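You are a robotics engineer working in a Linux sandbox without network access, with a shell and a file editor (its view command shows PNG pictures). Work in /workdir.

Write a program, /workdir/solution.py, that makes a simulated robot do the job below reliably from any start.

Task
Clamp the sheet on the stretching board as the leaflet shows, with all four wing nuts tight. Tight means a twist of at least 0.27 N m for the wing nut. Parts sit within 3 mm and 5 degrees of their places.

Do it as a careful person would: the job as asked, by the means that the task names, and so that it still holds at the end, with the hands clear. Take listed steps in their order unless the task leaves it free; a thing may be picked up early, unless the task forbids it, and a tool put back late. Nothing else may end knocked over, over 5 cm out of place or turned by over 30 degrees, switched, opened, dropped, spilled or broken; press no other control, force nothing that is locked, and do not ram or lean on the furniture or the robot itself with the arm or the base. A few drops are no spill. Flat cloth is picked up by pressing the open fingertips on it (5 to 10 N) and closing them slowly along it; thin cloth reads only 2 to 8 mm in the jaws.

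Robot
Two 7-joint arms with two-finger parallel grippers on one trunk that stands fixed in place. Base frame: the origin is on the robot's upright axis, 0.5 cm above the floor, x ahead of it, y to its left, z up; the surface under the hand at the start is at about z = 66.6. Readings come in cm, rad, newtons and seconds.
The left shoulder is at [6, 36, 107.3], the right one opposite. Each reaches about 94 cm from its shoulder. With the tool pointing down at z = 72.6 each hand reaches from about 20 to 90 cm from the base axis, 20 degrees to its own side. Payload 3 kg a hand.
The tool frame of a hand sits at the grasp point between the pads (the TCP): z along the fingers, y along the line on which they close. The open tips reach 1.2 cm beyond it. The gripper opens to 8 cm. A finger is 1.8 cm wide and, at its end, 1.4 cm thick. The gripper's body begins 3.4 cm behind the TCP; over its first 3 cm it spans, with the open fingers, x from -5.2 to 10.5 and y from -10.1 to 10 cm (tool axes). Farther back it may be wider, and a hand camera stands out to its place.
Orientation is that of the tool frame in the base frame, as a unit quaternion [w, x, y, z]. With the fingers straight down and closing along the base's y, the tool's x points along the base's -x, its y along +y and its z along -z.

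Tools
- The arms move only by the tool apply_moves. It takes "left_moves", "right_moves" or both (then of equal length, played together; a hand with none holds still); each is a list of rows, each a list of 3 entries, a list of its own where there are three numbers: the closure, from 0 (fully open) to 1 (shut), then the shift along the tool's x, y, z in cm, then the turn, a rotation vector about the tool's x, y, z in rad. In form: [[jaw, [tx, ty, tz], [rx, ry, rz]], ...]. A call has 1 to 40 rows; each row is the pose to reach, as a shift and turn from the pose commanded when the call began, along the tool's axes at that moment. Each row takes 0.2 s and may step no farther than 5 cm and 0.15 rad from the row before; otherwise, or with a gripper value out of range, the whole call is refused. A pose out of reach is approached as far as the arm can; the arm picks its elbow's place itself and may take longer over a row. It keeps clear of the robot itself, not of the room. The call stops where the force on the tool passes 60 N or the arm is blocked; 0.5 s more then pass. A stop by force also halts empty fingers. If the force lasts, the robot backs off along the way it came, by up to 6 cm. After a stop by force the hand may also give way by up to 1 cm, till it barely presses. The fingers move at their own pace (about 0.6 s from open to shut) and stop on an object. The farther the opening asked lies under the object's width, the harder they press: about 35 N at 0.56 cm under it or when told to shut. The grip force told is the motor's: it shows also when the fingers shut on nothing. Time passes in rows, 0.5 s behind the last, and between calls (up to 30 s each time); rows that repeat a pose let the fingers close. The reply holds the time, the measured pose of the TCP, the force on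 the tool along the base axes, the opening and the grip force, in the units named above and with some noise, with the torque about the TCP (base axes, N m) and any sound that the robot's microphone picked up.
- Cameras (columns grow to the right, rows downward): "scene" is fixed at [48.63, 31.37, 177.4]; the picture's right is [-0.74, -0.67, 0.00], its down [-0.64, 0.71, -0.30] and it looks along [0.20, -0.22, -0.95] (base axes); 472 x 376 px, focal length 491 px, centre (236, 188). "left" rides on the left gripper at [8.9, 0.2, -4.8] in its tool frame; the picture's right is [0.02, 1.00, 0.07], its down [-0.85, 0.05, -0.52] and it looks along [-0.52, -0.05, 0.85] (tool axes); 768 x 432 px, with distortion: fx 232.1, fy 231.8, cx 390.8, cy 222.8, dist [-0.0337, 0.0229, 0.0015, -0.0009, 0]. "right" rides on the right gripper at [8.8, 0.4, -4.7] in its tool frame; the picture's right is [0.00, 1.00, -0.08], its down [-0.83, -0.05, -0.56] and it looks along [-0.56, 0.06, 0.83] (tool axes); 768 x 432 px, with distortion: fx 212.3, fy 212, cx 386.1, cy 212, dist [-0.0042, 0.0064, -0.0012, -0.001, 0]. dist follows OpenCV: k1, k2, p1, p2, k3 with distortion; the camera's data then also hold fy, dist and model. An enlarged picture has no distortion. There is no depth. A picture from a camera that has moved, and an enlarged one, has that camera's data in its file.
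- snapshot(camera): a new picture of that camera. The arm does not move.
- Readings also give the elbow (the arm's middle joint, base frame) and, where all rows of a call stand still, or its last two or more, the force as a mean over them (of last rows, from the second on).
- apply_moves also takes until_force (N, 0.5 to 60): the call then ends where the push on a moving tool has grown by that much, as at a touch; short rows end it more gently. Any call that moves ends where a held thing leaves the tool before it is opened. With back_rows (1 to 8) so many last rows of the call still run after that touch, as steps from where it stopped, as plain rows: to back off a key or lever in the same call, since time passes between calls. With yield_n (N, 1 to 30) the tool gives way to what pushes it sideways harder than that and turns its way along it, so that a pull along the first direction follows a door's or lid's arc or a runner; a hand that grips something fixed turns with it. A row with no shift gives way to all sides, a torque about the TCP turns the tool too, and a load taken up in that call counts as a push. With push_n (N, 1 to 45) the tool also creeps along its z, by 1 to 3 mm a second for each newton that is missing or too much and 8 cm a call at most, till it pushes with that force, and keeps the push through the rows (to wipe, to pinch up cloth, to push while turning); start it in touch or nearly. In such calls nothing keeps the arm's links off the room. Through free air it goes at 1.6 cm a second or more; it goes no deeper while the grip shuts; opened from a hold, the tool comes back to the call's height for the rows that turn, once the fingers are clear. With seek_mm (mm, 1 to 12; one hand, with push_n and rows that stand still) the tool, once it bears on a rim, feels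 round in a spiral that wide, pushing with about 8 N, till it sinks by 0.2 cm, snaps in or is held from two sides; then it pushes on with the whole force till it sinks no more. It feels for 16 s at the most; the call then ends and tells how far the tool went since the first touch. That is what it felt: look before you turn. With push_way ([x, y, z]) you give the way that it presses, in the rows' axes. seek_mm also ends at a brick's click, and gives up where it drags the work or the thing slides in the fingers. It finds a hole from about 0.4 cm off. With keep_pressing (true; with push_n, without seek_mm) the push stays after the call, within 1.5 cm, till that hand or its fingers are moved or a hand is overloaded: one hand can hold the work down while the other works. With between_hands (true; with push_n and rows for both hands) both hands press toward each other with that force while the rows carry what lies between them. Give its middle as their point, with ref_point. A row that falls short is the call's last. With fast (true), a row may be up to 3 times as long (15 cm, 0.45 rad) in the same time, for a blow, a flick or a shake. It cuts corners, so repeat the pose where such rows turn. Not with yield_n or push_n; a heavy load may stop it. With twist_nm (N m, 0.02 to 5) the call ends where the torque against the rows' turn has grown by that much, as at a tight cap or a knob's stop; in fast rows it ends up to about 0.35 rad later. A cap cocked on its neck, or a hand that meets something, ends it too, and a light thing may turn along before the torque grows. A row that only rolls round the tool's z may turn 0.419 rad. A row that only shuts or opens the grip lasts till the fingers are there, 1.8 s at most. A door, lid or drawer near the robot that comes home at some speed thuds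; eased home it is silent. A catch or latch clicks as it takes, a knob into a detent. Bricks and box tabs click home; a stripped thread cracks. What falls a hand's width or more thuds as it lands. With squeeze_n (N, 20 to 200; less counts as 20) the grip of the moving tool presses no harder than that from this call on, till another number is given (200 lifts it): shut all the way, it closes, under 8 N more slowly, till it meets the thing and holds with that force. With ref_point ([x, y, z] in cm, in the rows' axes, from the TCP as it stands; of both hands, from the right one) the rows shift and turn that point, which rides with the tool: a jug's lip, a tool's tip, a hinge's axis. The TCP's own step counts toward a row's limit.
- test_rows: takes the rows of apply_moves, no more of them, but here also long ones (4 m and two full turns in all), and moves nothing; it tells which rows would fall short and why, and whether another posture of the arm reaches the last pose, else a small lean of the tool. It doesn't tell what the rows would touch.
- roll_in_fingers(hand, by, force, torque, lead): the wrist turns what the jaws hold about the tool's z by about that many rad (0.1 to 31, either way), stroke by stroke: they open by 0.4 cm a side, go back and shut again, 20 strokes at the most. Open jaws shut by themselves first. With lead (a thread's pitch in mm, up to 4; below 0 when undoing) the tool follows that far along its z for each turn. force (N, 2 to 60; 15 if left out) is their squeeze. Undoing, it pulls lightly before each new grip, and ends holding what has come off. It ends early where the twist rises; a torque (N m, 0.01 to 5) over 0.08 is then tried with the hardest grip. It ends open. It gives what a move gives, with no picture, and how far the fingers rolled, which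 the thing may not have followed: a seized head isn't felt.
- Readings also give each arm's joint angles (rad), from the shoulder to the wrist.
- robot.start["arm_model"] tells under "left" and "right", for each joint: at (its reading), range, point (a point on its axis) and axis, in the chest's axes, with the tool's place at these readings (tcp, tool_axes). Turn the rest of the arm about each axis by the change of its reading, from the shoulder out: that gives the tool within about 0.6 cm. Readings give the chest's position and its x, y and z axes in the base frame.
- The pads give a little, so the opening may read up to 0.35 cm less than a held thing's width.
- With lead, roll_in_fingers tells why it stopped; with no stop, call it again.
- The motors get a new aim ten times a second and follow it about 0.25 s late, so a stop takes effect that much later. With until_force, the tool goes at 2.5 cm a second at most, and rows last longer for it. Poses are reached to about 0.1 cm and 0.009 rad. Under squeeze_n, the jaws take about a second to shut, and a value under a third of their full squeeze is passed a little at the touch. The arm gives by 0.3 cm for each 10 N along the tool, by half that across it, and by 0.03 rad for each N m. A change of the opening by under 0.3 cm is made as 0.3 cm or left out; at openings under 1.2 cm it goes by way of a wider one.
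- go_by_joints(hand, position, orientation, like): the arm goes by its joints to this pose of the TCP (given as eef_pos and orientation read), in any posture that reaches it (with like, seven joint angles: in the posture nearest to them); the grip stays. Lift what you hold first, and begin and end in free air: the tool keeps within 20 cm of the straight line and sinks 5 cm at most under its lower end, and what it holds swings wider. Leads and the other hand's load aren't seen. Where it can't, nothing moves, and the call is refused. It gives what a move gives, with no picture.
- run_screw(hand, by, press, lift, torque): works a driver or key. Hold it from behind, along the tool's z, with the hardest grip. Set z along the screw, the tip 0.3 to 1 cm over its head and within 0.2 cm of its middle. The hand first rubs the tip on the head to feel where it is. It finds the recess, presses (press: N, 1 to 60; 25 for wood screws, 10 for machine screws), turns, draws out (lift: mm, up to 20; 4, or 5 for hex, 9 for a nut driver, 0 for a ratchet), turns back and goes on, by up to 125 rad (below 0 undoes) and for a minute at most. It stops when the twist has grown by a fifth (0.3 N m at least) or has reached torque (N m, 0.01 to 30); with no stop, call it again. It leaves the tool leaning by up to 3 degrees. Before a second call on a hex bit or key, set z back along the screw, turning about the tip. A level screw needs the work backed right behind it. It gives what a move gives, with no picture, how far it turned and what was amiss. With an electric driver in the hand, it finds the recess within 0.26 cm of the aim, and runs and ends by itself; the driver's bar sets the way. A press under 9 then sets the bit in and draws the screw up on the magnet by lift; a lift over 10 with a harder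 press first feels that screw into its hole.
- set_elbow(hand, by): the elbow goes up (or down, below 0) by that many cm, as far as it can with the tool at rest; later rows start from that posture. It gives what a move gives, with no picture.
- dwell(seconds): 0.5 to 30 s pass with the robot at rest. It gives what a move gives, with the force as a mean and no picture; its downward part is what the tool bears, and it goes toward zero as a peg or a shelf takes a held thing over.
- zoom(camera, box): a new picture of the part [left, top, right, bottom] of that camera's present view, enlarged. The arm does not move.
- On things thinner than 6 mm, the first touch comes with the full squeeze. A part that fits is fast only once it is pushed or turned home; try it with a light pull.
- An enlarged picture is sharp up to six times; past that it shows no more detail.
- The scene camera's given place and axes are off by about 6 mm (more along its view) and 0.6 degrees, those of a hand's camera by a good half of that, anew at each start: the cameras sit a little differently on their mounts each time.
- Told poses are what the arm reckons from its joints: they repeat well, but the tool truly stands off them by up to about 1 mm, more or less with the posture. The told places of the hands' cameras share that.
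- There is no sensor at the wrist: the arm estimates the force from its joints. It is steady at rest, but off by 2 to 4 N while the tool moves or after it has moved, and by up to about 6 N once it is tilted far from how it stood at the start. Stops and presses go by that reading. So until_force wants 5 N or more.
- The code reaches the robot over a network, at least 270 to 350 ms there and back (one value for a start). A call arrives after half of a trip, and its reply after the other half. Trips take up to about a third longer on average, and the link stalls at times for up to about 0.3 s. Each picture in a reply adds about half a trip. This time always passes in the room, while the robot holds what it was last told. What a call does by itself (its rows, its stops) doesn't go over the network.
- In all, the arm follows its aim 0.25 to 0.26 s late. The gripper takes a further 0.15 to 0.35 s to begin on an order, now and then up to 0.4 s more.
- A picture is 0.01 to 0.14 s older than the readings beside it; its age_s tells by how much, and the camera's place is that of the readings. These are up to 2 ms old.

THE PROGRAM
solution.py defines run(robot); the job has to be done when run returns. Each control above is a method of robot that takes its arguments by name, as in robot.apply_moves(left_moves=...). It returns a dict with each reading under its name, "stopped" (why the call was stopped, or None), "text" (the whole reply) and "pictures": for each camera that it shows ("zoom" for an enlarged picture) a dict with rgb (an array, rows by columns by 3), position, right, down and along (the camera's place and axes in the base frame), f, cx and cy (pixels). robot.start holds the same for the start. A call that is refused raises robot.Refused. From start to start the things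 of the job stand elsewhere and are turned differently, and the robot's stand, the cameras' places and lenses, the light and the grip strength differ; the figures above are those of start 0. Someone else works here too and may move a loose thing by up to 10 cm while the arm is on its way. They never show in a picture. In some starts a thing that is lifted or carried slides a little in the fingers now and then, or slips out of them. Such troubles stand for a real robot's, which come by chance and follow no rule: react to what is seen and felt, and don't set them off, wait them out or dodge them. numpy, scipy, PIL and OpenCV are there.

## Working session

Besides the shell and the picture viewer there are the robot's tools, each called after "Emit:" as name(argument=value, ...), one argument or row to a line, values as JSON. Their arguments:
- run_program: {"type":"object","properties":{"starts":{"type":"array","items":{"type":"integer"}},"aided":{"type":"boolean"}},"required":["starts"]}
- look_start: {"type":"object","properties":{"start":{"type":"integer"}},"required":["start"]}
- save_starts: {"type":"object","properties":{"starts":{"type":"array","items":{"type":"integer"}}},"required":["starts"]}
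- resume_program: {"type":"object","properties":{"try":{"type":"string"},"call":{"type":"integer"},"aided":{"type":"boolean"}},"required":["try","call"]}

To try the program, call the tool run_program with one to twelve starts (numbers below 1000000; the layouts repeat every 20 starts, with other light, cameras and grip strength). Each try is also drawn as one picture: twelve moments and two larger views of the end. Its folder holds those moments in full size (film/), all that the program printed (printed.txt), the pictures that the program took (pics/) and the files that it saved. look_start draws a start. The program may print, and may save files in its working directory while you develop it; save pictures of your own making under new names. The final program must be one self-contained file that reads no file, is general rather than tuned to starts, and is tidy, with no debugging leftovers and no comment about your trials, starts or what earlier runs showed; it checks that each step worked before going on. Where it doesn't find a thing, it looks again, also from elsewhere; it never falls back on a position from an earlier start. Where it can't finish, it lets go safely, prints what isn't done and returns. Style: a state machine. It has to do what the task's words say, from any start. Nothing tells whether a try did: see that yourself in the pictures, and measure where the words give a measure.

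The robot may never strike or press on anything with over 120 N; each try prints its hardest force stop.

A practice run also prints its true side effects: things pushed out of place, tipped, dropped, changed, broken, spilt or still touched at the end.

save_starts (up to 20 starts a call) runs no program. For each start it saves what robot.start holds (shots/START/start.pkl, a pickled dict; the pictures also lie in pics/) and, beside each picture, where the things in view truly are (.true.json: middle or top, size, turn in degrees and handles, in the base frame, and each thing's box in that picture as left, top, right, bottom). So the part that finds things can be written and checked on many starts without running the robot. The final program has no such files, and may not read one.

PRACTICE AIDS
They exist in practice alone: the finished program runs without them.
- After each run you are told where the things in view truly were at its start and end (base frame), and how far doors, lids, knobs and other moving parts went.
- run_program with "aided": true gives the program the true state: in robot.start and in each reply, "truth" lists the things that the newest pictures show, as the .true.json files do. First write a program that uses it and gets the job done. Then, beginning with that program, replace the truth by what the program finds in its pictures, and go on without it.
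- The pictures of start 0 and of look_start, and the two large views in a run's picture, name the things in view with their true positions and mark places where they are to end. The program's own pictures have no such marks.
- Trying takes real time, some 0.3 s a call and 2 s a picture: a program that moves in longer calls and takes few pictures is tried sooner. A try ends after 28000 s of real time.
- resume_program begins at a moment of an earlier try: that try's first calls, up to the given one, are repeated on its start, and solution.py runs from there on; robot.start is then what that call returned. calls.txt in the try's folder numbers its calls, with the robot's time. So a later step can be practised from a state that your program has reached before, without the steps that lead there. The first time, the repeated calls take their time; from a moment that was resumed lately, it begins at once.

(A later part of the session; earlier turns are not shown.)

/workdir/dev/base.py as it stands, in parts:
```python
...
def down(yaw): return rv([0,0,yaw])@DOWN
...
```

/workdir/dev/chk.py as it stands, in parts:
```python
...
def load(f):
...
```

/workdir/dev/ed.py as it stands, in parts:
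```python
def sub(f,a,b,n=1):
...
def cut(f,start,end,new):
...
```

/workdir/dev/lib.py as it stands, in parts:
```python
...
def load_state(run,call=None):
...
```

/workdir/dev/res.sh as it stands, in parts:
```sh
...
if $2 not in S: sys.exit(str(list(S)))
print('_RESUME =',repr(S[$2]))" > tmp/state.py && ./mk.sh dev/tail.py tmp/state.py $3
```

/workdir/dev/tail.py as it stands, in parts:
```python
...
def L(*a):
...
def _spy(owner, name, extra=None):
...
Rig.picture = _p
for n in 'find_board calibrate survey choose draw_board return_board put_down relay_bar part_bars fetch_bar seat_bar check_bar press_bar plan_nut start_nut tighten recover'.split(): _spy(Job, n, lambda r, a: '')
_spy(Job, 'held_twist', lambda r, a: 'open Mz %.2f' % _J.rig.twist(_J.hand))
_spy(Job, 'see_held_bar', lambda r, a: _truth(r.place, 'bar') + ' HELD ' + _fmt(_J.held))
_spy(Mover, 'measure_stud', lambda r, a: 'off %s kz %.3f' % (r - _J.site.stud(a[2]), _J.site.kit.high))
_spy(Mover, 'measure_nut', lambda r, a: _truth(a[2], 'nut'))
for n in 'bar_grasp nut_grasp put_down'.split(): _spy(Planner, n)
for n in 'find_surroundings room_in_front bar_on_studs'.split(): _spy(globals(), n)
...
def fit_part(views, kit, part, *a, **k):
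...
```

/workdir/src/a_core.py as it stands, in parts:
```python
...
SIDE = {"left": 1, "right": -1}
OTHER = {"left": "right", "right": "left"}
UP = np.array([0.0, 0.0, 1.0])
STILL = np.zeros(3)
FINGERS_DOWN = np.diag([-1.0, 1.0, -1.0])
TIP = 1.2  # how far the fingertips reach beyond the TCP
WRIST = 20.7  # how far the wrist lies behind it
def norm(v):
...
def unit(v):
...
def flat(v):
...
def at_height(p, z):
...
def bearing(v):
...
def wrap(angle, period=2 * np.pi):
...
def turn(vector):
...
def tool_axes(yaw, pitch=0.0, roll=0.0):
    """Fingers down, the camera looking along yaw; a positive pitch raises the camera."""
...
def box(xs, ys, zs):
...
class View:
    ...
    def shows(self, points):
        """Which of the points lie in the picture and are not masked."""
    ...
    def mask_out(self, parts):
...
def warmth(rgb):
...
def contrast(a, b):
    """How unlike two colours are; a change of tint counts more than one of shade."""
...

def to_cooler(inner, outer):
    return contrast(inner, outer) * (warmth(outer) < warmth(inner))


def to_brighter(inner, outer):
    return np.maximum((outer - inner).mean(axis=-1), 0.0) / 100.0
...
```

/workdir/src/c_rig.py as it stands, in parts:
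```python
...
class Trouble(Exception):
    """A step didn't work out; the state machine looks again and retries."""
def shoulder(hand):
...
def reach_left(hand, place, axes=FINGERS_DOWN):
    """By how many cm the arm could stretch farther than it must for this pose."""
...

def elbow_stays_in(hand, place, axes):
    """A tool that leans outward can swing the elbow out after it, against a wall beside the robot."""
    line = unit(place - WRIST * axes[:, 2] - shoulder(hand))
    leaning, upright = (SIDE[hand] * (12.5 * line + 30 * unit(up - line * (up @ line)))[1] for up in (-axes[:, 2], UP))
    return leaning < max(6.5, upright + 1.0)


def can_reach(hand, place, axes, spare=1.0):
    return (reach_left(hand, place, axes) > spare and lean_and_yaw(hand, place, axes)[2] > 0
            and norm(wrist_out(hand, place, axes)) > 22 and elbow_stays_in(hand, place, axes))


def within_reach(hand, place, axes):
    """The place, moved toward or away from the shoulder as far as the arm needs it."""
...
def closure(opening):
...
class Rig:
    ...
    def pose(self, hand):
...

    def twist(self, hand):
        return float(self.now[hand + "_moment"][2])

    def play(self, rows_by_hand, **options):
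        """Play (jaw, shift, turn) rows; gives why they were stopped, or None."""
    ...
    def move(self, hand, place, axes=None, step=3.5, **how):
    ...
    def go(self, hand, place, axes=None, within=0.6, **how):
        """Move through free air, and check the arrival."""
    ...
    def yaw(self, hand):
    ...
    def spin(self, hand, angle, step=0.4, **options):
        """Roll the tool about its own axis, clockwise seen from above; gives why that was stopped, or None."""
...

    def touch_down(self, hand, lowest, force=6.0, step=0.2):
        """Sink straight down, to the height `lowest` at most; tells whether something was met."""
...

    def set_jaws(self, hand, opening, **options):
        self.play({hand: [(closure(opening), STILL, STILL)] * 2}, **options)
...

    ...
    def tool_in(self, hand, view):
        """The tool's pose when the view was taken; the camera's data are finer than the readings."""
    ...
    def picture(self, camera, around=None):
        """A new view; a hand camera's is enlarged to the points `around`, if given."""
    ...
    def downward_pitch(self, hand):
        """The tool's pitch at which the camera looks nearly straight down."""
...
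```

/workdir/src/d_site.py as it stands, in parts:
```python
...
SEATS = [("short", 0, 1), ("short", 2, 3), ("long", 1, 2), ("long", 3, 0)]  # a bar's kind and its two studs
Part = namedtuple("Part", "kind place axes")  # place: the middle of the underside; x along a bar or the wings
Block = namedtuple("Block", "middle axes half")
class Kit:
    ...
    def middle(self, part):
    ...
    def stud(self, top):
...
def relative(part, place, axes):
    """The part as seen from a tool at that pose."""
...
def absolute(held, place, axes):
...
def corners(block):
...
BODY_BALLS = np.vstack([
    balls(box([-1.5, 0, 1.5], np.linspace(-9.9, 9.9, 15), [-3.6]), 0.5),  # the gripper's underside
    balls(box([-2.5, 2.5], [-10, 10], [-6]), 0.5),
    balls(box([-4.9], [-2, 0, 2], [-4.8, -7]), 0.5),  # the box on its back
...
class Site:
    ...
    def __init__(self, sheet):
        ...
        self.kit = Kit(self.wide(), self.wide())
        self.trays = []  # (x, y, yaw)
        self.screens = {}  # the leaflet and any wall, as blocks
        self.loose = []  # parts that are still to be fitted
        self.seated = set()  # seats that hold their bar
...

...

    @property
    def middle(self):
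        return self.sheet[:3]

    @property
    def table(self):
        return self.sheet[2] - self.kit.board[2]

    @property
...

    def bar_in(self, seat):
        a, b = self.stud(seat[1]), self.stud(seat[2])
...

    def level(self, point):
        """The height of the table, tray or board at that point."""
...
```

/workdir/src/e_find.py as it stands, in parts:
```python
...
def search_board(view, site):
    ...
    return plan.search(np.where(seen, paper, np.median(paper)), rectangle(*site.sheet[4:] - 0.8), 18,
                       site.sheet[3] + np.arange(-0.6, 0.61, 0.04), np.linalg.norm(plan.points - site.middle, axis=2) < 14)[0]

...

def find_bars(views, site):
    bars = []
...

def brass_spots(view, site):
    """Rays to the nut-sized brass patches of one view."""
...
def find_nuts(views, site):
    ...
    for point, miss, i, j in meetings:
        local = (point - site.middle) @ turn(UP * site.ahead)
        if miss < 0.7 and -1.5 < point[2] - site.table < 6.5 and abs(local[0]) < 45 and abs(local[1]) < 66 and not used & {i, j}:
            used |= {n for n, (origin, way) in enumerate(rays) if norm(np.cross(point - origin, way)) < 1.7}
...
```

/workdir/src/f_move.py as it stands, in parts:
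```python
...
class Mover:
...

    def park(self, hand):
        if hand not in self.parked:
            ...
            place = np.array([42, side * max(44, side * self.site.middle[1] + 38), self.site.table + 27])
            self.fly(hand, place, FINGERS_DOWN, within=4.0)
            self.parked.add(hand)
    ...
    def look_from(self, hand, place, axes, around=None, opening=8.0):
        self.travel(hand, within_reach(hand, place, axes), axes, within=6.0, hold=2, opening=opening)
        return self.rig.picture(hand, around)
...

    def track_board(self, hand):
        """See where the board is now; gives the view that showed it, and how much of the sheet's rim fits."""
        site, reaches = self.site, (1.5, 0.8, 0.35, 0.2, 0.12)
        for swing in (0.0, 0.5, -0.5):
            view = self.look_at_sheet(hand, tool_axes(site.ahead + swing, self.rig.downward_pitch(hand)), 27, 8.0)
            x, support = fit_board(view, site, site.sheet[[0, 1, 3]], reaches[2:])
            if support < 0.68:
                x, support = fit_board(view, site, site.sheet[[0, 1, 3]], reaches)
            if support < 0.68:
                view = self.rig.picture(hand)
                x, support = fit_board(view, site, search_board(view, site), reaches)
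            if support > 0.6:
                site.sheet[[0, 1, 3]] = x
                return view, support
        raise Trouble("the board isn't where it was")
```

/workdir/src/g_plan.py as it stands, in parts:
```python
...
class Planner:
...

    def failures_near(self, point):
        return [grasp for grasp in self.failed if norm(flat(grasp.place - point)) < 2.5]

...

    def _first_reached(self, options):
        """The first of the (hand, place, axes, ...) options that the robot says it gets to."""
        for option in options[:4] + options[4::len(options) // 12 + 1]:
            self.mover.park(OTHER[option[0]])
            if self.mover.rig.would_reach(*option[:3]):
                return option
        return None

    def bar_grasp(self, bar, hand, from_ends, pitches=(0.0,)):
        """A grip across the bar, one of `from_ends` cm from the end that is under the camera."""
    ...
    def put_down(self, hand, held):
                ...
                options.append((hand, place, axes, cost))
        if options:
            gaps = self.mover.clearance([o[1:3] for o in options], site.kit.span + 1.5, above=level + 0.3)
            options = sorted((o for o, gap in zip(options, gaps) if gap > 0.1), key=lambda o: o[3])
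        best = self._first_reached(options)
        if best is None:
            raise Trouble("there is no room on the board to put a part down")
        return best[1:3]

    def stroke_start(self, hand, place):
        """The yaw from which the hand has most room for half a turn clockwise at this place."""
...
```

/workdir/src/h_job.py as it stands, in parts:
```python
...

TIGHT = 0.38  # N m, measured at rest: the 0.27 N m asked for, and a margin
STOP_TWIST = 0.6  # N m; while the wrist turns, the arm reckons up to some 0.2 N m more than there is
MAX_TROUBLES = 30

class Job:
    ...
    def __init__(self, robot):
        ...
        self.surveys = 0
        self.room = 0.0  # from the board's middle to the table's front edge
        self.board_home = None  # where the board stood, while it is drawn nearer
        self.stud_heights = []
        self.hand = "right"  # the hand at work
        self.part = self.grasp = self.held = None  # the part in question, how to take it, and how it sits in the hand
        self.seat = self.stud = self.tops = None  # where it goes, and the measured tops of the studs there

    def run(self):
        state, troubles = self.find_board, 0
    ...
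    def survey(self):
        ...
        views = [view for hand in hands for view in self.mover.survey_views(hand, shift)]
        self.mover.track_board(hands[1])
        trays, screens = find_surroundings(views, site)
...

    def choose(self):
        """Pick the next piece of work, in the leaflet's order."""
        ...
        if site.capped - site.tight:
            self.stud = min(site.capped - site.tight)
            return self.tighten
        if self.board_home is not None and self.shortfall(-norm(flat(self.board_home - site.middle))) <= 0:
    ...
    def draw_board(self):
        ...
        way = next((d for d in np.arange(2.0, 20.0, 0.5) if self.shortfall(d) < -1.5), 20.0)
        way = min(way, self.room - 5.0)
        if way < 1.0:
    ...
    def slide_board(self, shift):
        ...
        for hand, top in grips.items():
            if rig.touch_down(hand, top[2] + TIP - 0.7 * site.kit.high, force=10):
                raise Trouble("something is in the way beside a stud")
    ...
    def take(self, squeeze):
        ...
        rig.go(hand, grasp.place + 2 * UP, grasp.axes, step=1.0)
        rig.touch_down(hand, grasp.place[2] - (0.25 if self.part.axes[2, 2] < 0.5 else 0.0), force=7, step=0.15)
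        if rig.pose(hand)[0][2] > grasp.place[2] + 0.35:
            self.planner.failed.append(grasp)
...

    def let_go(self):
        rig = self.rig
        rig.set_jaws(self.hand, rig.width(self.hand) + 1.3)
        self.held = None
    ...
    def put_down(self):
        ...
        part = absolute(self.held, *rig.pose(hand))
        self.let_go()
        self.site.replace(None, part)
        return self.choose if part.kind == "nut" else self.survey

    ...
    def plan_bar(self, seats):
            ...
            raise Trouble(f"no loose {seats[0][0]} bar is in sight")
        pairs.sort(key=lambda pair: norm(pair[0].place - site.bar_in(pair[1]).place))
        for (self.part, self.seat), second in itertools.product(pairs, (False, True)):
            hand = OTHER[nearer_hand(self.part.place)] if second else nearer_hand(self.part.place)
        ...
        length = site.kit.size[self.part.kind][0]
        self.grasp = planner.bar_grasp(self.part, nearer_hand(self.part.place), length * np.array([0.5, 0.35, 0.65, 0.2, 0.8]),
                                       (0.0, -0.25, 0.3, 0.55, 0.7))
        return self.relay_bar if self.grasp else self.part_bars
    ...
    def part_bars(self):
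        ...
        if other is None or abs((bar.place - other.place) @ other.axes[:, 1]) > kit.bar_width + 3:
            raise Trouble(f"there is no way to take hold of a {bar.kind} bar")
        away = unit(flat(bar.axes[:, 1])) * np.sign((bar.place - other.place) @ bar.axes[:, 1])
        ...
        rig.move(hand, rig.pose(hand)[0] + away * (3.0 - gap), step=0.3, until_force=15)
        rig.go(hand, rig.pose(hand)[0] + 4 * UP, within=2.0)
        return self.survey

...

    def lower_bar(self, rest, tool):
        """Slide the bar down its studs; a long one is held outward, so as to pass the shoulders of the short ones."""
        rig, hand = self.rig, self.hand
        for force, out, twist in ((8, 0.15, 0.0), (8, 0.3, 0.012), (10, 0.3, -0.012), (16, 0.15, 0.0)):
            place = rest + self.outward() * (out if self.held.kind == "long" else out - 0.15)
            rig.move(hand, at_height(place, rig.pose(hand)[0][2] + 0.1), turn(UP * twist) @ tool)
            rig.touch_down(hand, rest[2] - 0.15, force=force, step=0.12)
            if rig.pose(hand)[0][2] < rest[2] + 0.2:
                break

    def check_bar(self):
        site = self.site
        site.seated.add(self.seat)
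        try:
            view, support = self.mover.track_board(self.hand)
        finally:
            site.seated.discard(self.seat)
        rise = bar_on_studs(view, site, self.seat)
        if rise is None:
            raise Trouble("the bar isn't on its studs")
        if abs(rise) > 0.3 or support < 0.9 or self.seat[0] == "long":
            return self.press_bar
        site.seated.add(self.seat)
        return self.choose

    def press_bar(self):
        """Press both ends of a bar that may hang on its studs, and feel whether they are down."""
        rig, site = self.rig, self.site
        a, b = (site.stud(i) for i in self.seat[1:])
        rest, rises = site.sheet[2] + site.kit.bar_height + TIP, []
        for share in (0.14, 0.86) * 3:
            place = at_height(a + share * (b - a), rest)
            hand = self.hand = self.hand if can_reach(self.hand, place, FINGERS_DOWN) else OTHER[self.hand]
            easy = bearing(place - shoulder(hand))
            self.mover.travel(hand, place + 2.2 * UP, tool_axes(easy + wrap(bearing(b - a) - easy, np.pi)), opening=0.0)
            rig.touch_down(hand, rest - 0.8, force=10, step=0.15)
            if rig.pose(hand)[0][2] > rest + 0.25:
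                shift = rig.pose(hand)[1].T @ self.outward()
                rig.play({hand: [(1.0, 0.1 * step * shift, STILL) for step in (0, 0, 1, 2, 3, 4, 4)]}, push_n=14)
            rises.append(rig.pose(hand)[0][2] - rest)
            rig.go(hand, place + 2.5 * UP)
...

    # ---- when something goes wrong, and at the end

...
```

View /workdir/tmp/m.png

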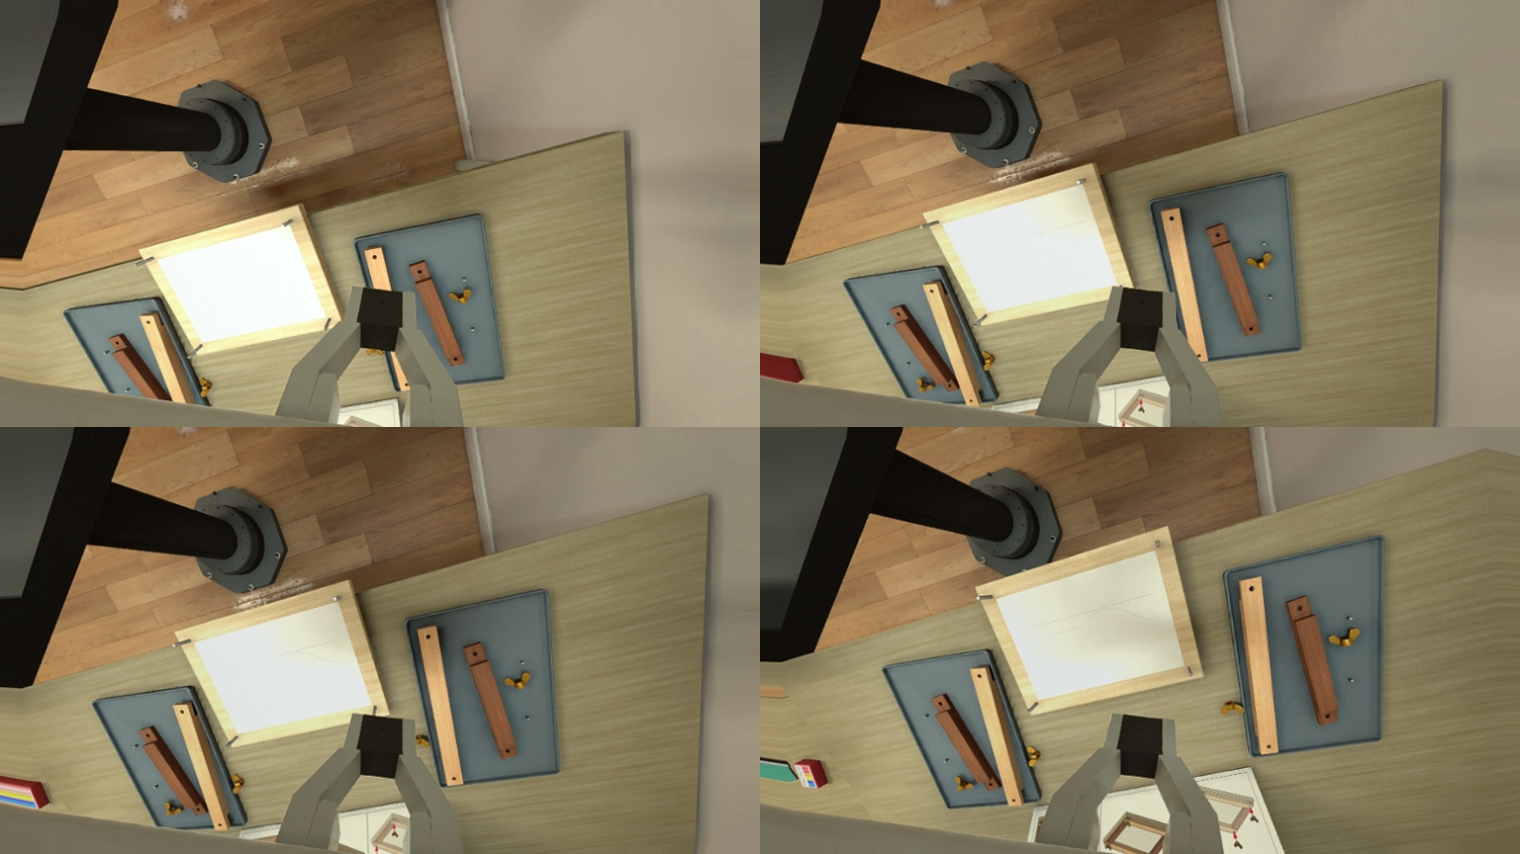

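```bash
cd /workdir && ls runs/021_start139 runs/021_start139/film | head -40; cat runs/021_start139/printed.txt; awk '$1>1715' runs/021_start139/log.txt | grep -v squeeze | sed -e 's/{//;s/}//' | cut -c1-170 | head -20; grep -B8 -A4 "TEXT the left tool" runs/021_*/log.txt | sed -e 's/{//;s/}//' | cut -c10-230
```

```text
runs/021_start139:
arm.pkl
calls.txt
film
film.png
log.txt
pics
printed.txt
solution.py
states.pkl
views.pkl

runs/021_start139/film:
00_0s.png
01_47s.png
02_99s.png
03_163s.png
04_265s.png
05_417s.png
06_676s.png
07_843s.png
08_1044s.png
09_1284s.png
10_1583s.png
11_1908s.png
fetch_bar: a stud isn't where the sheet says it is
fetch_bar: a stud isn't where the sheet says it is
tighten: the jaws aren't on the nut's hub
tighten: stopped in row 3 (right hand): the held thing left the tool; the commanded pose is now the measured one
tighten: the nut doesn't sit on its stud
put_down: stopped in row 4 (right hand): the held thing left the tool; the commanded pose is now the measured one
plan_nut: a stud isn't where the sheet says it is
plan_nut: a stud isn't where the sheet says it is
plan_nut: a stud isn't where the sheet says it is
Not done: 0 bars are not in place and 2 wing nuts are not tight.
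1715.8 #744    fit_board -> ([61.37  3.26  2.78], 0.00) TRUE [75.0, 5.9, 67.5] y-24.0 t3
1715.8 #744    fit_board -> ([61.37  3.26  2.78], 0.00) TRUE [75.0, 5.9, 67.5] y-24.0 t3
1715.8 #745    fit_board -> ([75.35  6.38  2.72], 1.00) TRUE [75.0, 5.9, 67.5] y-24.0 t3
1715.8 #745    find_surroundings -> (([74.5  28.28 -0.35], [ 42.84 -23.22  -0.36]), 'leaflet': 'B[ 92.55 -16.8   77.09]') 
1715.8 #745    room_in_front -> 37.81 
1715.8 #745  survey -> choose 
1715.8 #745    loose [('short', [63.2, 9.5, 66.6]), ('nut', [89.6, 34.8, 64.8]), ('nut', [60.7, 3.0, 66.7]), ('nut', [91.2, 6.9, 66.7])] table 64.83
1715.8 #745  choose -> plan_nut 
1726.3 #749    measure_nut -> nut[60.07  2.87 68.48] x[0.86 0.5  0.05] z[-0.02 -0.05  1.  ] TRUE [60.1, 2.8, 69.4] y-149.0 t3
1726.3 #750    nut_grasp -> grasp left [60.04  2.8  70.22] yaw -1.04 pitch 0.00 open 4.8 cost -0.21 
1731.7 #752    fit_board -> ([75.12  6.1   2.72], 0.89) TRUE [75.0, 5.9, 67.5] y-24.0 t3
1745.4 #760   !! measure_stud a stud isn't where the sheet says it is
1745.4 #760   !! plan_nut a stud isn't where the sheet says it is
1745.4 #760  recover -> survey 
1785.2 #779    fit_board -> ([75.28  6.46  2.72], 1.00) TRUE [75.0, 5.9, 67.5] y-24.0 t3
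1785.2 #779    find_surroundings -> (([74.51 28.33 -0.36], [ 42.88 -23.11  -0.36]), 'leaflet': 'B[ 93.21 -14.88  77.09]') 
1785.2 #779    room_in_front -> 33.81 
1785.2 #779  survey -> choose 
1785.2 #779    loose [('nut', [88.6, 34.3, 64.8]), ('nut', [59.9, 2.5, 66.7])] table 64.83
1785.2 #779  choose -> plan_nut 
start123/log.txt- 791.3 #351    measure_stud -> [62.11  9.68 69.26] off [ 0.1  -0.1  -0.05] kz 0.961
start123/log.txt- 794.9 #353    fit in take shift [-0.04  0.06 -0.03] turn [ 0.    0.   -0.01] sup [1.] TRUE [52.8, -1.0, 67.9] y-152.0 t0
start123/log.txt- 800.4 #355       l 'until_force': 7 [52.79, -1.01, 68.72] yaw -1.02 F [2.0, -0.1, 1.2] Mz -0.34 w 4.47 
start123/log.txt- 802.2 #356       l 'squeeze_n': 200 [52.8, -1.0, 68.74] yaw -1.02 F [2.0, -0.3, 1.1] Mz -0.31 w 3.12 
start123/log.txt- 803.8 #357  plan_nut -> start_nut 
start123/log.txt- 809.1 #359    fit in start_nut shift [-0.08 -0.13  0.06] turn [ 0.03 -0.02  0.02] sup [0.91] TRUE [62.1, 9.7, 71.4] y-45.0 t0
start123/log.txt- 813.7 #361       l 'until_force': 7 [62.08, 9.76, 70.64] yaw 0.83 F [-1.0, 0.5, 1.7] Mz 0.0 w 3.12 stopped in row 8 (left hand): the force on the tool changed by as much as was as
start123/log.txt- 823.9 #362       l 'push_n': 8, 'seek_mm': 3 [61.74, 10.48, 70.55] yaw 0.82 F [-8.0, 6.6, 11.5] Mz -0.29 w 3.11 
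start123/log.txt: 823.9 #362      TEXT the left tool went since the first touch: [-0.33, 0.74, -0.08]
start123/log.txt- 828.5 #363       l 'push_n': 6, 'twist_nm': 0.45 [61.83, 10.44, 70.5] yaw -2.31 F [-4.0, 4.3, 5.7] Mz 0.01 w 3.11 
start123/log.txt- 832.3 #365  start_nut -> tighten 
start123/log.txt- 840.6 #369    measure_nut -> nut[61.83 10.4  68.89] x[-0.7   0.72 -0.03] z[-0.01  0.03  1.  ] TRUE [61.8, 10.4, 69.7] y134.0 t0
start123/log.txt- 848.1 #372       l 'until_force': 8 [61.79, 10.48, 69.97] yaw -0.81 F [1.4, -1.2, 1.3] Mz 0.14 w 4.3 

start135/log.txt- 573.5 #263    measure_stud -> [73.27  2.31 72.79] off [ 0.02 -0.03 -0.1 ] kz 1.032
start135/log.txt- 578.6 #265    fit in take shift [0.02 0.04 0.06] turn [ 0. -0. -0.] sup [1.] TRUE [59.3, 8.0, 71.3] y167.0 t0
start135/log.txt- 584.2 #267       l 'until_force': 7 [59.31, 7.97, 72.19] yaw -1.79 F [0.6, 0.1, 1.4] Mz 0.08 w 4.7 
start135/log.txt- 586.3 #268       l 'squeeze_n': 200 [59.31, 7.97, 72.19] yaw -1.79 F [0.6, 0.3, 1.5] Mz 0.08 w 3.25 
start135/log.txt- 587.7 #269  plan_nut -> start_nut 
start135/log.txt- 594.2 #271    fit in start_nut shift [-0.03  0.04 -0.02] turn [ 0.01 -0.    0.01] sup [0.96] TRUE [73.2, 2.3, 75.2] y-44.0 t0
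start135/log.txt- 599.1 #273       l 'until_force': 7 [73.32, 2.31, 74.44] yaw 0.81 F [-0.2, 0.8, 1.3] Mz 0.17 w 3.25 stopped in row 11 (left hand): the force on the tool changed by as much as was a
start135/log.txt- 610.2 #274       l 'push_n': 8, 'seek_mm': 3 [72.74, 2.63, 74.08] yaw 0.81 F [2.4, 3.2, 0.7] Mz -0.01 w 3.23 stopped in row 4 (left hand): it sank and bears again, or is held from two sides
start135/log.txt: 610.2 #274      TEXT the left tool went since the first touch: [-0.52, 0.34, -0.07]
start135/log.txt- 613.2 #275       l 'push_n': 6, 'twist_nm': 0.45 [72.7, 2.59, 74.02] yaw -2.33 F [-0.7, 4.0, 7.1] Mz 0.02 w 3.23 
start135/log.txt- 616.7 #277  start_nut -> tighten 
start135/log.txt- 625.1 #281    measure_nut -> nut[72.7   2.59 72.39] x[-0.72  0.69 -0.01] z[-0.01  0.    1.  ] TRUE [72.7, 2.6, 73.2] y136.0 t0
start135/log.txt- 632.1 #284       l 'until_force': 8 [72.68, 2.63, 73.51] yaw -0.77 F [0.5, -0.1, 2.9] Mz 0.3 w 4.5 
```

```bash
cd /workdir && cat > tmp/e.py <<'E'
exec(open('dev/ed.py').read())
cut('c_rig.py','def elbow_stays_in','def can_reach','''def elbow_stays_in(hand, place, axes):
    """A tool that leans outward can swing the elbow out after it, against a wall beside the robot."""
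    line = unit(place - WRIST * axes[:, 2] - shoulder(hand))
    swing = min(30.0, 7.0 * np.sqrt(max(reach_left(hand, place, axes), 0.0)))
    leaning, upright = (SIDE[hand] * (12.5 * line + swing * unit(up - line * (up @ line)))[1] for up in (-axes[:, 2], UP))
    return leaning < max(6.5, upright + 1.0)


''')
cut('c_rig.py','    def touch_down','    def set_jaws','''    def touch_down(self, hand, lowest, force=6.0, step=0.2, expected=np.inf):
        """Sink straight down to the height `lowest`, or till something is met; gives the height reached.

        A touch above the expected height is tried again, as the force reading jumps at times.
        """
        for _ in range(4):
            before = self.height(hand)
            stopped = self.move(hand, at_height(self.pose(hand)[0], lowest), step=step, until_force=force)
            if not stopped or self.height(hand) < expected or before - self.height(hand) < 0.05:
                break
        return self.height(hand)

    def rise(self, hand, by, step=1.5):
        self.go(hand, self.pose(hand)[0] + by * UP, step=step, within=2.0)

''')
sub('c_rig.py','''    def twist(self, hand):
        return float(self.now[hand + "_moment"][2])
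''','''    def height(self, hand):
        return float(self.now[hand + "_eef_pos"][2])

    def twist(self, hand):
        return float(self.now[hand + "_moment"][2])
''')
sub('a_core.py','''def to_cooler(inner, outer):
    return contrast(inner, outer) * (warmth(outer) < warmth(inner))


''','')
# ---- finding
cut('e_find.py','def find_bars','def brass_spots','''def overlap_bars(a, b):
    """Whether two bars would take up the same room."""
    along, across, up = np.abs((a.place - b.place) @ b.axes)
    return along < 12 and across < 1.5 and up < 1.0 and abs(a.axes[:, 0] @ b.axes[:, 0]) > 0.9


def find_bars(views, site):
    """The bars that are not in their seats."""
    bars = [site.bar_in(seat) for seat in site.seated]
    for _, guess in sorted((g for view in views for g in guess_bars(view, site)), key=lambda g: -g[0])[:24]:
        if site.on_table(guess.place) and all(norm(flat(guess.place - bar.place)) > 2.0 for bar in bars):
            near = sorted((v for v in views if v.shows(guess.place)), key=lambda v: norm(v.place - guess.place))[:3]
            if len(near) > 1:
                bar, support = fit_part(near, site.kit, guess, [1, 1, 1, 0.03, 0.05, 0.05], (0.6, 0.4, 0.25, 0.15))
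                if (sorted(support)[-2] > 0.6 and -0.5 < bar.place[2] - site.level(bar.place) < 5
                        and not any(overlap_bars(bar, other) for other in bars)):
                    bars.append(bar)
    return bars[len(site.seated):]


def bar_on_studs(view, site, seat):
    """The bar that lies or hangs on the seat's studs; None if none shows there."""
    wanted = site.bar_in(seat)
    fits = [fit_part([view], site.kit, wanted._replace(place=wanted.place + rise * UP),
                     [0.01, 0.01, 0.5, 0.002, 0.05, 0.001], (0.4, 0.25, 0.15)) for rise in (0.0, 0.8, 1.6)]
    bar, support = max(fits, key=lambda fit: fit[1][0])
    return bar if support[0] > 0.55 and norm(flat(bar.place - wanted.place)) < 0.3 else None


''')
sub('e_find.py','''        local = (point - site.middle) @ turn(UP * site.ahead)
        if miss < 0.7 and -1.5 < point[2] - site.table < 6.5 and abs(local[0]) < 45 and abs(local[1]) < 66 and not used & {i, j}:''',
'''        if miss < 0.7 and -1.5 < point[2] - site.table < 6.5 and site.on_table(point) and not used & {i, j}:''')
sub('e_find.py','''site.sheet[3] + np.arange(-0.6, 0.61, 0.04), np.linalg.norm(plan.points - site.middle, axis=2) < 14)[0]''',
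'''site.sheet[3] + np.arange(-1.2, 1.21, 0.04), np.linalg.norm(plan.points - site.middle, axis=2) < 18)[0]''')
sub('d_site.py','''        self.trays = []  # (x, y, yaw)
''','''        self.trays = []  # (x, y, yaw)
        self.room = 45.0  # from the board's middle to the table's front edge
''')
sub('d_site.py','''    def level(self, point):''','''    def on_table(self, point):
        ahead, aside, _ = (point - self.middle) @ turn(UP * self.ahead)
        return -max(self.room + 2, 24) < ahead < 50 and abs(aside) < 66

    def leaflet_face(self):
        """The printed part of the leaflet, whose drawings must not be taken for parts."""
        leaflet = self.screens.get("leaflet")
        if leaflet is None:
            return []
        return [corners(Block(leaflet.middle + 2.5 * leaflet.axes[:, 2], leaflet.axes, leaflet.half * [0, 1, 1]))]

    def level(self, point):''')
# ---- moving
sub('f_move.py','''            self.fly(hand, place, FINGERS_DOWN, within=4.0)''','''            self.fly(hand, self.off_walls(hand, place, FINGERS_DOWN, 8.0), FINGERS_DOWN, within=4.0)''')
sub('f_move.py','''    def park(self, hand):''','''    def off_walls(self, hand, place, axes, gap):
        """The place, moved inward as far as the hand needs to keep that gap to the walls."""
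        walls = [block for name, block in self.site.screens.items() if name != "leaflet"]
        for _ in range(3):
            place = place - [0, SIDE[hand] * max(gap - clearance(walls, BODY_BALLS, [(place, axes)])[0], 0.0), 0]
        return place

    def park(self, hand):''')
sub('f_move.py','''        self.travel(hand, within_reach(hand, place, axes), axes, within=6.0, hold=2, opening=opening)''',
'''        place = self.off_walls(hand, within_reach(hand, place, axes), axes, 2.0)
        self.travel(hand, place, axes, within=6.0, hold=2, opening=opening)''')
cut('f_move.py','    def track_board',None,'''    def track_board(self, hand):
        """See where the board is now; gives the view that showed it, and how much of the sheet's rim fits."""
        site, reaches = self.site, (1.5, 0.8, 0.35, 0.2, 0.12)
        for swing in (0.0, 0.5, -0.5):
            view = self.look_at_sheet(hand, tool_axes(site.ahead + swing, self.rig.downward_pitch(hand)), 27, 8.0)
            fits = [(*fit_board(view, site, site.sheet[[0, 1, 3]], these), view) for these in (reaches[2:], reaches)]
            if max(fit[1] for fit in fits) < 0.8:
                view = self.rig.picture(hand)
                fits.append((*fit_board(view, site, search_board(view, site), reaches), view))
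            x, support, view = max(fits, key=lambda fit: fit[1] + 0.06 * (fit is fits[0]))
            if support > 0.55:
                site.sheet[[0, 1, 3]] = x
                return view, support
        raise Trouble("the board isn't where it was")
''')
# ---- planning
sub('g_plan.py','''    def stroke_start(self''','''    def hold_spot(self, hand, busy):
        """The pose in which that hand presses on a bar, well clear of the other hand's work at the point `busy`."""
        site, options = self.site, []
        steps = np.linspace(0, 0.6, 13)[:, None]
        other_arm = flat(busy) + steps * flat(shoulder(OTHER[hand]) - busy)
        for seat, share, swing in itertools.product(SEATS, (0.22, 0.36, 0.5, 0.64, 0.78), (0, 0.4, -0.4, 0.8, -0.8)):
            a, b = (site.stud(i) for i in seat[1:])
            place = at_height(a + share * (b - a), site.bar_top + TIP)
            axes = tool_axes(bearing(busy - place) + swing)
            arm = flat(place) + steps * flat(shoulder(hand) - place)
            arms_apart = np.linalg.norm(arm[:, None] - other_arm, axis=2).min()
            hands_apart = norm(flat(busy - place)) - 5 * abs(swing)
            if can_reach(hand, place, axes) and hands_apart > 18:
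                options.append((hand, place, axes, -min(arms_apart + 5, hands_apart) - 0.1 * hands_apart))
        best = self._first_clear(options, 0.0, site.bar_top + 0.3, 1.0)
        if best is None:
            raise Trouble("the other hand finds no place to hold the board")
        return best

    def stroke_start(self''')
sub('g_plan.py','''        if options:
            gaps = self.mover.clearance([o[1:3] for o in options], site.kit.span + 1.5, above=level + 0.3)
            options = sorted((o for o, gap in zip(options, gaps) if gap > 0.1), key=lambda o: o[3])
        best = self._first_reached(options)
        if best is None:
            raise Trouble("there is no room on the board to put a part down")
        return best[1:3]
''','''        best = self._first_clear(options, site.kit.span + 1.5, level + 0.3, 0.1)
        if best is None:
            raise Trouble("there is no room on the board to put a part down")
        return best
''')
sub('g_plan.py','''    def bar_grasp(self''','''    def _first_clear(self, options, opening, above, gap):
        """The pose of the cheapest (hand, place, axes, cost) option that keeps the gap and can be reached."""
        gaps = self.mover.clearance([option[1:3] for option in options], opening, above=above) if options else []
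        best = self._first_reached(sorted((o for o, found in zip(options, gaps) if found > gap), key=lambda o: o[3]))
        return best and best[1:3]

    def bar_grasp(self''')
sub('d_site.py','''    @property
    def ahead(self):''','''    @property
    def bar_top(self):
        return self.sheet[2] + self.kit.bar_height

    @property
    def ahead(self):''')
# ---- job
sub('h_job.py','''        self.room = 0.0  # from the board's middle to the table's front edge
''','')
cut('h_job.py','''        self.mover.track_board(hands[1])''','''    def choose(self)''','''        over_board, _ = self.mover.track_board(hands[1])
        site.trays, screens = find_surroundings(views, site)
        site.screens.update(screens)
        site.room = room_in_front(views, site)
        for view in views:
            view.mask_out(site.leaflet_face())
        site.loose = find_bars(views, site)
        if self.seat is not None and self.seat not in site.seated:
            hanging = bar_on_studs(over_board, site, self.seat)
            if hanging and sum(bar.kind == hanging.kind for bar in site.bars()) < 2:
                site.loose = [bar for bar in site.loose if not overlap_bars(bar, hanging)] + [hanging]
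        site.loose += [nut for nut in find_nuts(views, site)
                       if all(norm(flat(nut.place - site.stud(i))) > 1.8 for i in site.capped)]
        return self.choose

''')
sub('h_job.py','self.room - 5.0','site.room - 5.0')
sub('h_job.py','''            self.stud = min(site.capped - site.tight)
            return self.tighten''','''            self.stud = min(site.capped - site.tight)
            return self.return_to_nut''')
sub('h_job.py','''            if rig.touch_down(hand, top[2] + TIP - 0.7 * site.kit.high, force=10):''','''            low = top[2] + TIP - 0.7 * site.kit.high
            if rig.touch_down(hand, low, force=10, expected=low + 0.25) > low + 0.25:''')
sub('h_job.py','''        rig.touch_down(hand, grasp.place[2] - (0.25 if self.part.axes[2, 2] < 0.5 else 0.0), force=7, step=0.15)
        if rig.pose(hand)[0][2] > grasp.place[2] + 0.35:''','''        lowest, highest = grasp.place[2] - (0.25 if self.part.axes[2, 2] < 0.5 else 0.0), grasp.place[2] + 0.35
        if rig.touch_down(hand, lowest, force=7, step=0.15, expected=highest) > highest:''')
sub('h_job.py','''        self.held = None
        rig.go(self.hand, rig.pose(self.hand)[0] + 4 * UP, step=1.5, within=2.0)''','''        self.held = None
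        if nudge is not None:
            rig.move(self.hand, rig.pose(self.hand)[0] + nudge * ((rig.width(self.hand) - width) / 2 + 0.1), step=0.15)
        rig.rise(self.hand, 4.0)''')
sub('h_job.py','''    def let_go(self):
        rig = self.rig
        rig.set_jaws(self.hand, rig.width(self.hand) + 1.3)''','''    def let_go(self, nudge=None):
        """Open the jaws and rise; before rising, one finger may push the part a little in the direction `nudge`."""
        rig, width = self.rig, self.rig.width(self.hand)
        rig.set_jaws(self.hand, width + 1.3)''')
sub('h_job.py','''        pairs.sort(key=lambda pair: norm(pair[0].place - site.bar_in(pair[1]).place))''','''        pairs.sort(key=lambda pair: norm(pair[0].place - site.bar_in(pair[1]).place)
                   + 10 * len(planner.failures_near(pair[0].place, 9.0)))''')
sub('g_plan.py','''    def failures_near(self, point):
        return [grasp for grasp in self.failed if norm(flat(grasp.place - point)) < 2.5]''','''    def failures_near(self, point, within=2.5):
        return [grasp for grasp in self.failed if norm(flat(grasp.place - point)) < within]

    def give_up_on(self, part):
        self.failed.append(Grasp(None, part.place, np.eye(3), 0.0, 0.0))''')
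sub('h_job.py','''        self.grasp = planner.bar_grasp(self.part, nearer_hand(self.part.place), length * np.array([0.5, 0.35, 0.65, 0.2, 0.8]),
                                       (0.0, -0.25, 0.3, 0.55, 0.7))''','''        from_ends = length * np.array([0.5, 0.35, 0.65, 0.25, 0.75, 0.17, 0.83])
        self.grasp = planner.bar_grasp(self.part, nearer_hand(self.part.place), from_ends, (0.0, -0.2, -0.36, 0.3, 0.55, 0.75))''')
sub('h_job.py','''            raise Trouble(f"there is no way to take hold of a {bar.kind} bar")''','''            self.planner.give_up_on(bar)
            raise Trouble(f"there is no way to take hold of a {bar.kind} bar")''')
sub('h_job.py','''        rig.go(hand, rig.pose(hand)[0] + 4 * UP, within=2.0)
        return self.survey''','''        rig.rise(hand, 4.0)
        return self.survey''')
sub('h_job.py','''tool)
        self.let_go()
        return self.check_bar''','''tool)
        self.let_go(nudge=self.outward())
        return self.check_bar''')
cut('h_job.py','    def lower_bar','    # ---- when something goes wrong','''    def lower_bar(self, rest, tool):
        """Slide the bar down its studs, keeping it outward so that the shoulders of the laps pass one another."""
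        rig, hand = self.rig, self.hand
        for force, out, twist in ((8, 0.1, 0.0), (8, 0.25, 0.012), (10, 0.25, -0.012), (16, 0.1, 0.0)):
            rig.move(hand, at_height(rest + self.outward() * out, rig.height(hand) + 0.1), turn(UP * twist) @ tool)
            if rig.touch_down(hand, rest[2] - 0.15, force=force, step=0.12) < rest[2] + 0.2:
                break

    def check_bar(self):
        site = self.site
        site.seated.add(self.seat)
        try:
            view, support = self.mover.track_board(self.hand)
        finally:
            site.seated.discard(self.seat)
        bar = bar_on_studs(view, site, self.seat)
        if bar is None:
            raise Trouble("the bar isn't on its studs")
        rise = bar.place[2] - site.sheet[2] + abs(bar.axes[2, 0]) * site.kit.size[bar.kind][0] / 2
        if abs(rise) > 0.3 or support < 0.9 or bar.kind == "long":
            return self.press_bar
        site.seated.add(self.seat)
        return self.choose

    def press_bar(self):
        """Press both ends of a bar that may hang on its studs, and feel whether they are down."""
        rig, site = self.rig, self.site
        a, b = (site.stud(i) for i in self.seat[1:])
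        rest, rises = site.bar_top + TIP, []
        for share in (0.14, 0.86) * 3:
            place = at_height(a + share * (b - a), rest)
            hand = self.hand = self.hand if can_reach(self.hand, place, FINGERS_DOWN) else OTHER[self.hand]
            easy = bearing(place - shoulder(hand))
            self.mover.travel(hand, place + 2.2 * UP, tool_axes(easy + wrap(bearing(b - a) - easy, np.pi)), opening=0.0)
            if rig.touch_down(hand, rest - 0.8, force=10, step=0.15) > rest + 0.25:
                shift = rig.pose(hand)[1].T @ (self.outward() + unit(flat((a + b) / 2 - place)))
                rig.play({hand: [(1.0, 0.08 * step * shift, STILL) for step in (0, 0, 1, 2, 3, 4, 5, 5)]}, push_n=14)
            rises.append(rig.height(hand) - rest)
            rig.go(hand, place + 2.5 * UP)
            if len(rises) > 1 and np.abs(rises[-2:]).max() < 0.25:
                site.seated.add(self.seat)
                return self.choose
            if rises[-1] < -0.5:
                break
        raise Trouble("the bar doesn't lie in its place")

    # ---- the wing nuts

    def plan_nut(self):
        """Take the nut: to its stud if it stands upright for the right hand, else to be stood up on the sheet."""
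        site, wanted = self.site, nearer_hand(self.site.stud(self.stud))
        point = at_height(site.kit.middle(self.part), site.level(self.part.place) + 0.7)
        nut = self.mover.measure_nut(wanted if norm(point - site.middle) < 9 else nearer_hand(point), point)
        site.replace(self.part, nut)
        if nut is None:
            self.planner.give_up_on(self.part)
            raise Trouble("no wing nut is where one was seen")
        under = [i for i in range(4) if site.is_on_stud(nut, i)]
        if under:
            site.replace(nut, None)
            site.capped.update(under)
            return self.choose
        self.part, self.grasp = nut, self.planner.nut_grasp(nut, wanted)
        if self.grasp is None:
            self.planner.give_up_on(nut)
            raise Trouble("there is no way to take hold of a wing nut")
        held = relative(nut, self.grasp.place, self.grasp.axes)
        ready = is_upright(nut) and held.axes[2, 2] < -0.99 and abs(held.axes[1, 0]) > 0.9 and self.grasp.hand == wanted
        if ready:
            self.mover.track_board(wanted)
            self.measure_studs(wanted, [self.stud])
        self.take(200 if ready else 25)
        return self.start_nut if ready else self.put_down

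    def hold_board(self):
        """Press on a bar with the free hand, since the board would turn on the table before a nut is tight."""
        rig, hand = self.rig, OTHER[self.hand]
        place, axes = self.planner.hold_spot(hand, rig.pose(self.hand)[0])
        self.mover.fly(hand, place + 1.5 * UP, axes, opening=0.0)
        rig.touch_down(hand, place[2] - 0.6, force=8, expected=place[2] + 0.3)
        rig.play({hand: [(1.0, STILL, STILL)] * 4}, push_n=HOLD_FORCE, keep_pressing=True)
        if abs(rig.height(hand) - place[2]) > 0.5:
            raise Trouble("the holding hand isn't on a bar")

    def start_nut(self):
        """Feel the nut onto the stud and give it its first half turn."""
        rig, kit, hand, top = self.rig, self.site.kit, self.hand, self.tops[0]
        axes = tool_axes(self.planner.stroke_start(hand, top))
        place = top - axes @ (self.held.place * [0.5, 0, 1])
        self.mover.travel(hand, place + 1.5 * UP, axes, held=self.held)
        self.hold_board()
        view = rig.picture(hand, top + box([-2.2, 2.2], [-2.2, 2.2], [1, 3.5]))
        expected = absolute(self.held, *rig.tool_in(hand, view))
        nut, support = fit_part([view], kit, expected, [0.2, 0.1, 0.05, 0.2, 0.02, 0.1], (0.3, 0.15, 0.06), strength=leaving_brass)
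        if abs(rig.width(hand) - kit.span) > 0.4 or support[0] < 0.5 or norm(nut.place - expected.place) > 0.35 or nut.axes[2, 2] < 0.985:
            return self.put_down
        rig.go(hand, place + 0.3 * UP, axes, step=0.5, within=0.1)
        if rig.touch_down(hand, place[2] - 0.95, force=7, step=0.08, expected=place[2] - 0.25) > place[2] - 0.25:
            rig.play({hand: [(1.0, STILL, STILL)] * 4}, push_n=8, seek_mm=3)
        if not 0.22 < place[2] - rig.height(hand) < 0.85:
            rig.rise(hand, 2.5, step=0.5)
            raise Trouble("the nut didn't go onto the stud")
        self.held = None
        self.site.capped.add(self.stud)
        rig.spin(hand, np.pi, 0.3, push_n=6, twist_nm=0.6)
        place, axes = rig.pose(hand)
        self.let_go()
        self.part = Part("nut", place, turn(UP * bearing(axes[:, 1])))
        return self.turn_nut

    def see_nut_on_stud(self):
        site = self.site
        nut = self.mover.measure_nut(self.hand, site.stud(self.stud) + 0.2 * UP)
        if nut is None or not site.is_on_stud(nut, self.stud):
            site.capped.discard(self.stud)
            raise Trouble("the nut doesn't sit on its stud")
        return nut

    def return_to_nut(self):
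        """Take up the work on a nut that is on its stud, but not tight."""
        hand = self.hand = nearer_hand(self.site.stud(self.stud))
        self.part = self.see_nut_on_stud()
        place = at_height(self.part.place, self.site.bar_top + TIP + 4)
        self.mover.travel(hand, place, tool_axes(self.planner.stroke_start(hand, place)))
        self.hold_board()
        return self.turn_nut

    def turn_nut(self):
        """Turn the nut by its hub, half a turn at a time, till the twist rises."""
        rig, kit, hand = self.rig, self.site.kit, self.hand
        place, opening = at_height(self.part.place, self.site.bar_top + TIP + 0.35), kit.span + 1.1
        start = self.planner.stroke_start(hand, place)
        axes = tool_axes(start - (start - bearing(self.part.axes[:, 0])) % np.pi)
        rig.go(hand, place + 3.5 * UP, axes, opening=opening)
        rig.go(hand, place + 0.8 * UP, axes, step=1.0, within=0.1)
        if rig.touch_down(hand, place[2], force=8, expected=place[2] + 0.3) > place[2] + 0.3:
            raise Trouble("a finger came down on something beside the nut")
        for _ in range(32):
            if not 0.6 < rig.set_jaws(hand, 0.0, squeeze_n=200) / kit.wide < 1.9:
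                raise Trouble("the jaws aren't on the nut's hub")
            stopped = rig.spin(hand, max(rig.yaw(hand) - (start - np.pi), 0.3), 0.25, twist_nm=STOP_TWIST)
            if stopped and "torque" not in stopped:
                raise Trouble(stopped)
            if stopped:
                rig.play({hand: [(1.0, STILL, UP * angle) for angle in (0.1, 0.2, 0.25, 0.25, 0.25)]})
                self.let_go()
                return self.check_nut
            rig.play({hand: [(closure(opening), STILL, -UP * np.pi * max(i, 0) / 8) for i in range(-1, 9)]})
        raise Trouble("the nut turns without getting tight")

    def check_nut(self):
        if self.see_nut_on_stud().place[2] > self.site.bar_top + 0.3:
            raise Trouble("the nut is stuck above the bar")
        self.site.tight.add(self.stud)
        return self.choose

''')
cut('h_job.py','TIGHT = 0.38','MAX_TROUBLES = 30','''STOP_TWIST = 0.8  # N m; of this, up to 0.4 may be the wrist's own friction, which leaves more than the 0.27 asked for
HOLD_FORCE = 20.0  # N
''')
sub('d_site.py','''    def bar_in(self, seat):''','''    def is_on_stud(self, nut, index):
        return norm(flat(nut.place - self.stud(index))) < 0.9 and nut.axes[2, 2] > 0.95

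    def bar_in(self, seat):''')
sub('g_plan.py','''        for option in options[:4] + options[4::len(options) // 12 + 1]:
            self.mover.park(OTHER[option[0]])
''','''        for option in options[:4] + options[4::len(options) // 12 + 1]:
            if alone:
                self.mover.park(OTHER[option[0]])
''')
sub('g_plan.py','def _first_reached(self, options):','def _first_reached(self, options, alone=True):')
sub('g_plan.py','def _first_clear(self, options, opening, above, gap):','def _first_clear(self, options, opening, above, gap, alone=True):')
sub('g_plan.py','if found > gap), key=lambda o: o[3]))','if found > gap), key=lambda o: o[3]), alone)')
sub('g_plan.py','site.bar_top + 0.3, 1.0)','site.bar_top + 0.3, 1.0, alone=False)')
sub('dev/tail.py',"start_nut tighten recover","start_nut hold_board return_to_nut turn_nut check_nut recover")
sub('dev/tail.py',"""_spy(Job, 'held_twist', lambda r, a: 'open Mz %.2f' % _J.rig.twist(_J.hand))
""","""_lg = Job.let_go
def let_go(self, **k):
    a = self.rig.twist(self.hand); o = OTHER[self.hand]; f = self.rig.now[o + '_force']; _lg(self, **k)
    L('   let_go Mz %.2f -> %.2f other' % (a, self.rig.twist(self.hand)), f, self.rig.now[o + '_force'], self.rig.now[o + '_eef_pos'])
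Job.let_go = let_go
""")
sub('dev/tail.py',"'bar_grasp nut_grasp put_down'","'bar_grasp nut_grasp put_down hold_spot'")
E
python3 tmp/e.py && ./mk.sh dev/tail.py && cat > tmp/t.py <<'E'
exec(open('dev/lib.py').read())
for st in (120,123,125,127,129,130,135,139):
    S=pickle.load(open(f'runs/021_start{st}/states.pkl','rb')); k=sorted(S)[min(5,len(S)-1)]
    s,m,pl=load_state(f'021_start{st}',k); print(st,sorted(S)[:12])
    for i in range(4):
        h=nearer_hand(s.stud(i))
        try: p,a=pl.hold_spot(OTHER[h],s.stud(i)); print('  ',h,s.stud(i)[:2],p[:2],'%.1f %.2f'%(norm(flat(p-s.stud(i))),wrap(bearing(-a[:,0])-bearing(s.stud(i)-p))))
        except Trouble as e: print('  ',h,s.stud(i),e)
E
python3 tmp/t.py
```

```text
120 [52, 84, 116, 147, 184, 222, 251, 269, 286]
   right [52.339 -1.357] [73.112 11.004] 24.2 0.00
   left [55.64  14.615] [75.465 -2.472] 26.2 0.00
   left [78.04   9.986] [57.267 -2.375] 24.2 0.00
   right [74.739 -5.986] [54.914 11.101] 26.2 0.00
123 [52, 84, 108, 140, 178, 266, 285, 322, 340, 445, 463, 480]
   left [46.031 12.602] [ 54.957 -11.789] 26.0 0.00
   left [62.017 10.075] [ 46.004 -10.374] 26.0 0.00
   right [ 58.474 -12.345] [49.548 12.046] 26.0 0.00
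   right [42.487 -9.818] [58.5   10.631] 26.0 0.00
125 [57, 89, 188, 207, 226, 245, 264, 283, 302, 321, 340]
   left [66.808 28.564] [63.69  -1.137] 29.9 0.00
   left [82.038 17.87 ] [61.558  0.36 ] 26.9 0.00
   right [67.041 -3.49 ] [70.159 26.211] 29.9 0.00
   left [51.81   7.204] [70.34   1.209] 19.5 0.00
127 [52, 83, 114, 153, 196, 225, 254, 283, 312, 341, 370, 387]
   left [43.666 19.374] [53.941 -5.64 ] 27.0 0.00
   left [60.4   17.393] [44.57  -4.531] 27.0 0.00
   right [57.623 -6.075] [47.348 18.938] 27.0 0.00
   right [40.889 -4.095] [56.719 17.829] 27.0 0.00
129 [52, 87, 119, 150, 187, 235, 252, 367, 400, 428, 446, 463]
   left [48.693 15.374] [ 58.796 -12.892] 30.0 0.00
   left [67.146 12.315] [ 48.462 -11.179] 30.0 0.00
   right [ 62.856 -13.565] [52.752 14.701] 30.0 0.00
   right [ 44.403 -10.506] [63.087 12.988] 30.0 0.00
130 [52, 101, 134, 165, 203, 255, 299, 340, 358, 376, 459, 499]
   left [44.699 13.041] [69.636 11.095] 25.0 0.00
   left [48.775 30.182] [69.636 11.095] 28.3 0.00
   left [72.816 24.465] [49.988 11.783] 26.1 0.00
   left [68.739  7.324] [49.988 11.783] 19.3 0.00
135 [52, 82, 106, 138, 196, 234, 251, 333, 357, 374, 482, 500]
   left [69.144 18.823] [49.526  0.246] 27.0 0.00
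   left [73.319  2.513] [49.526  0.246] 23.9 0.00
   right [50.445 -3.342] [70.063 15.235] 27.0 0.00
   left [46.27  12.968] [68.287  1.225] 25.0 0.00
139 [52, 104, 136, 185, 218, 259, 309, 328, 408, 455, 473, 491]
   right [46.549 -1.439] [70.529  9.106] 26.2 0.00
   left [52.215 15.303] [71.276 -5.701] 28.4 0.00
   left [75.695  7.358] [51.715 -3.187] 26.2 0.00
   right [70.029 -9.385] [50.968 11.62 ] 28.4 0.00
```

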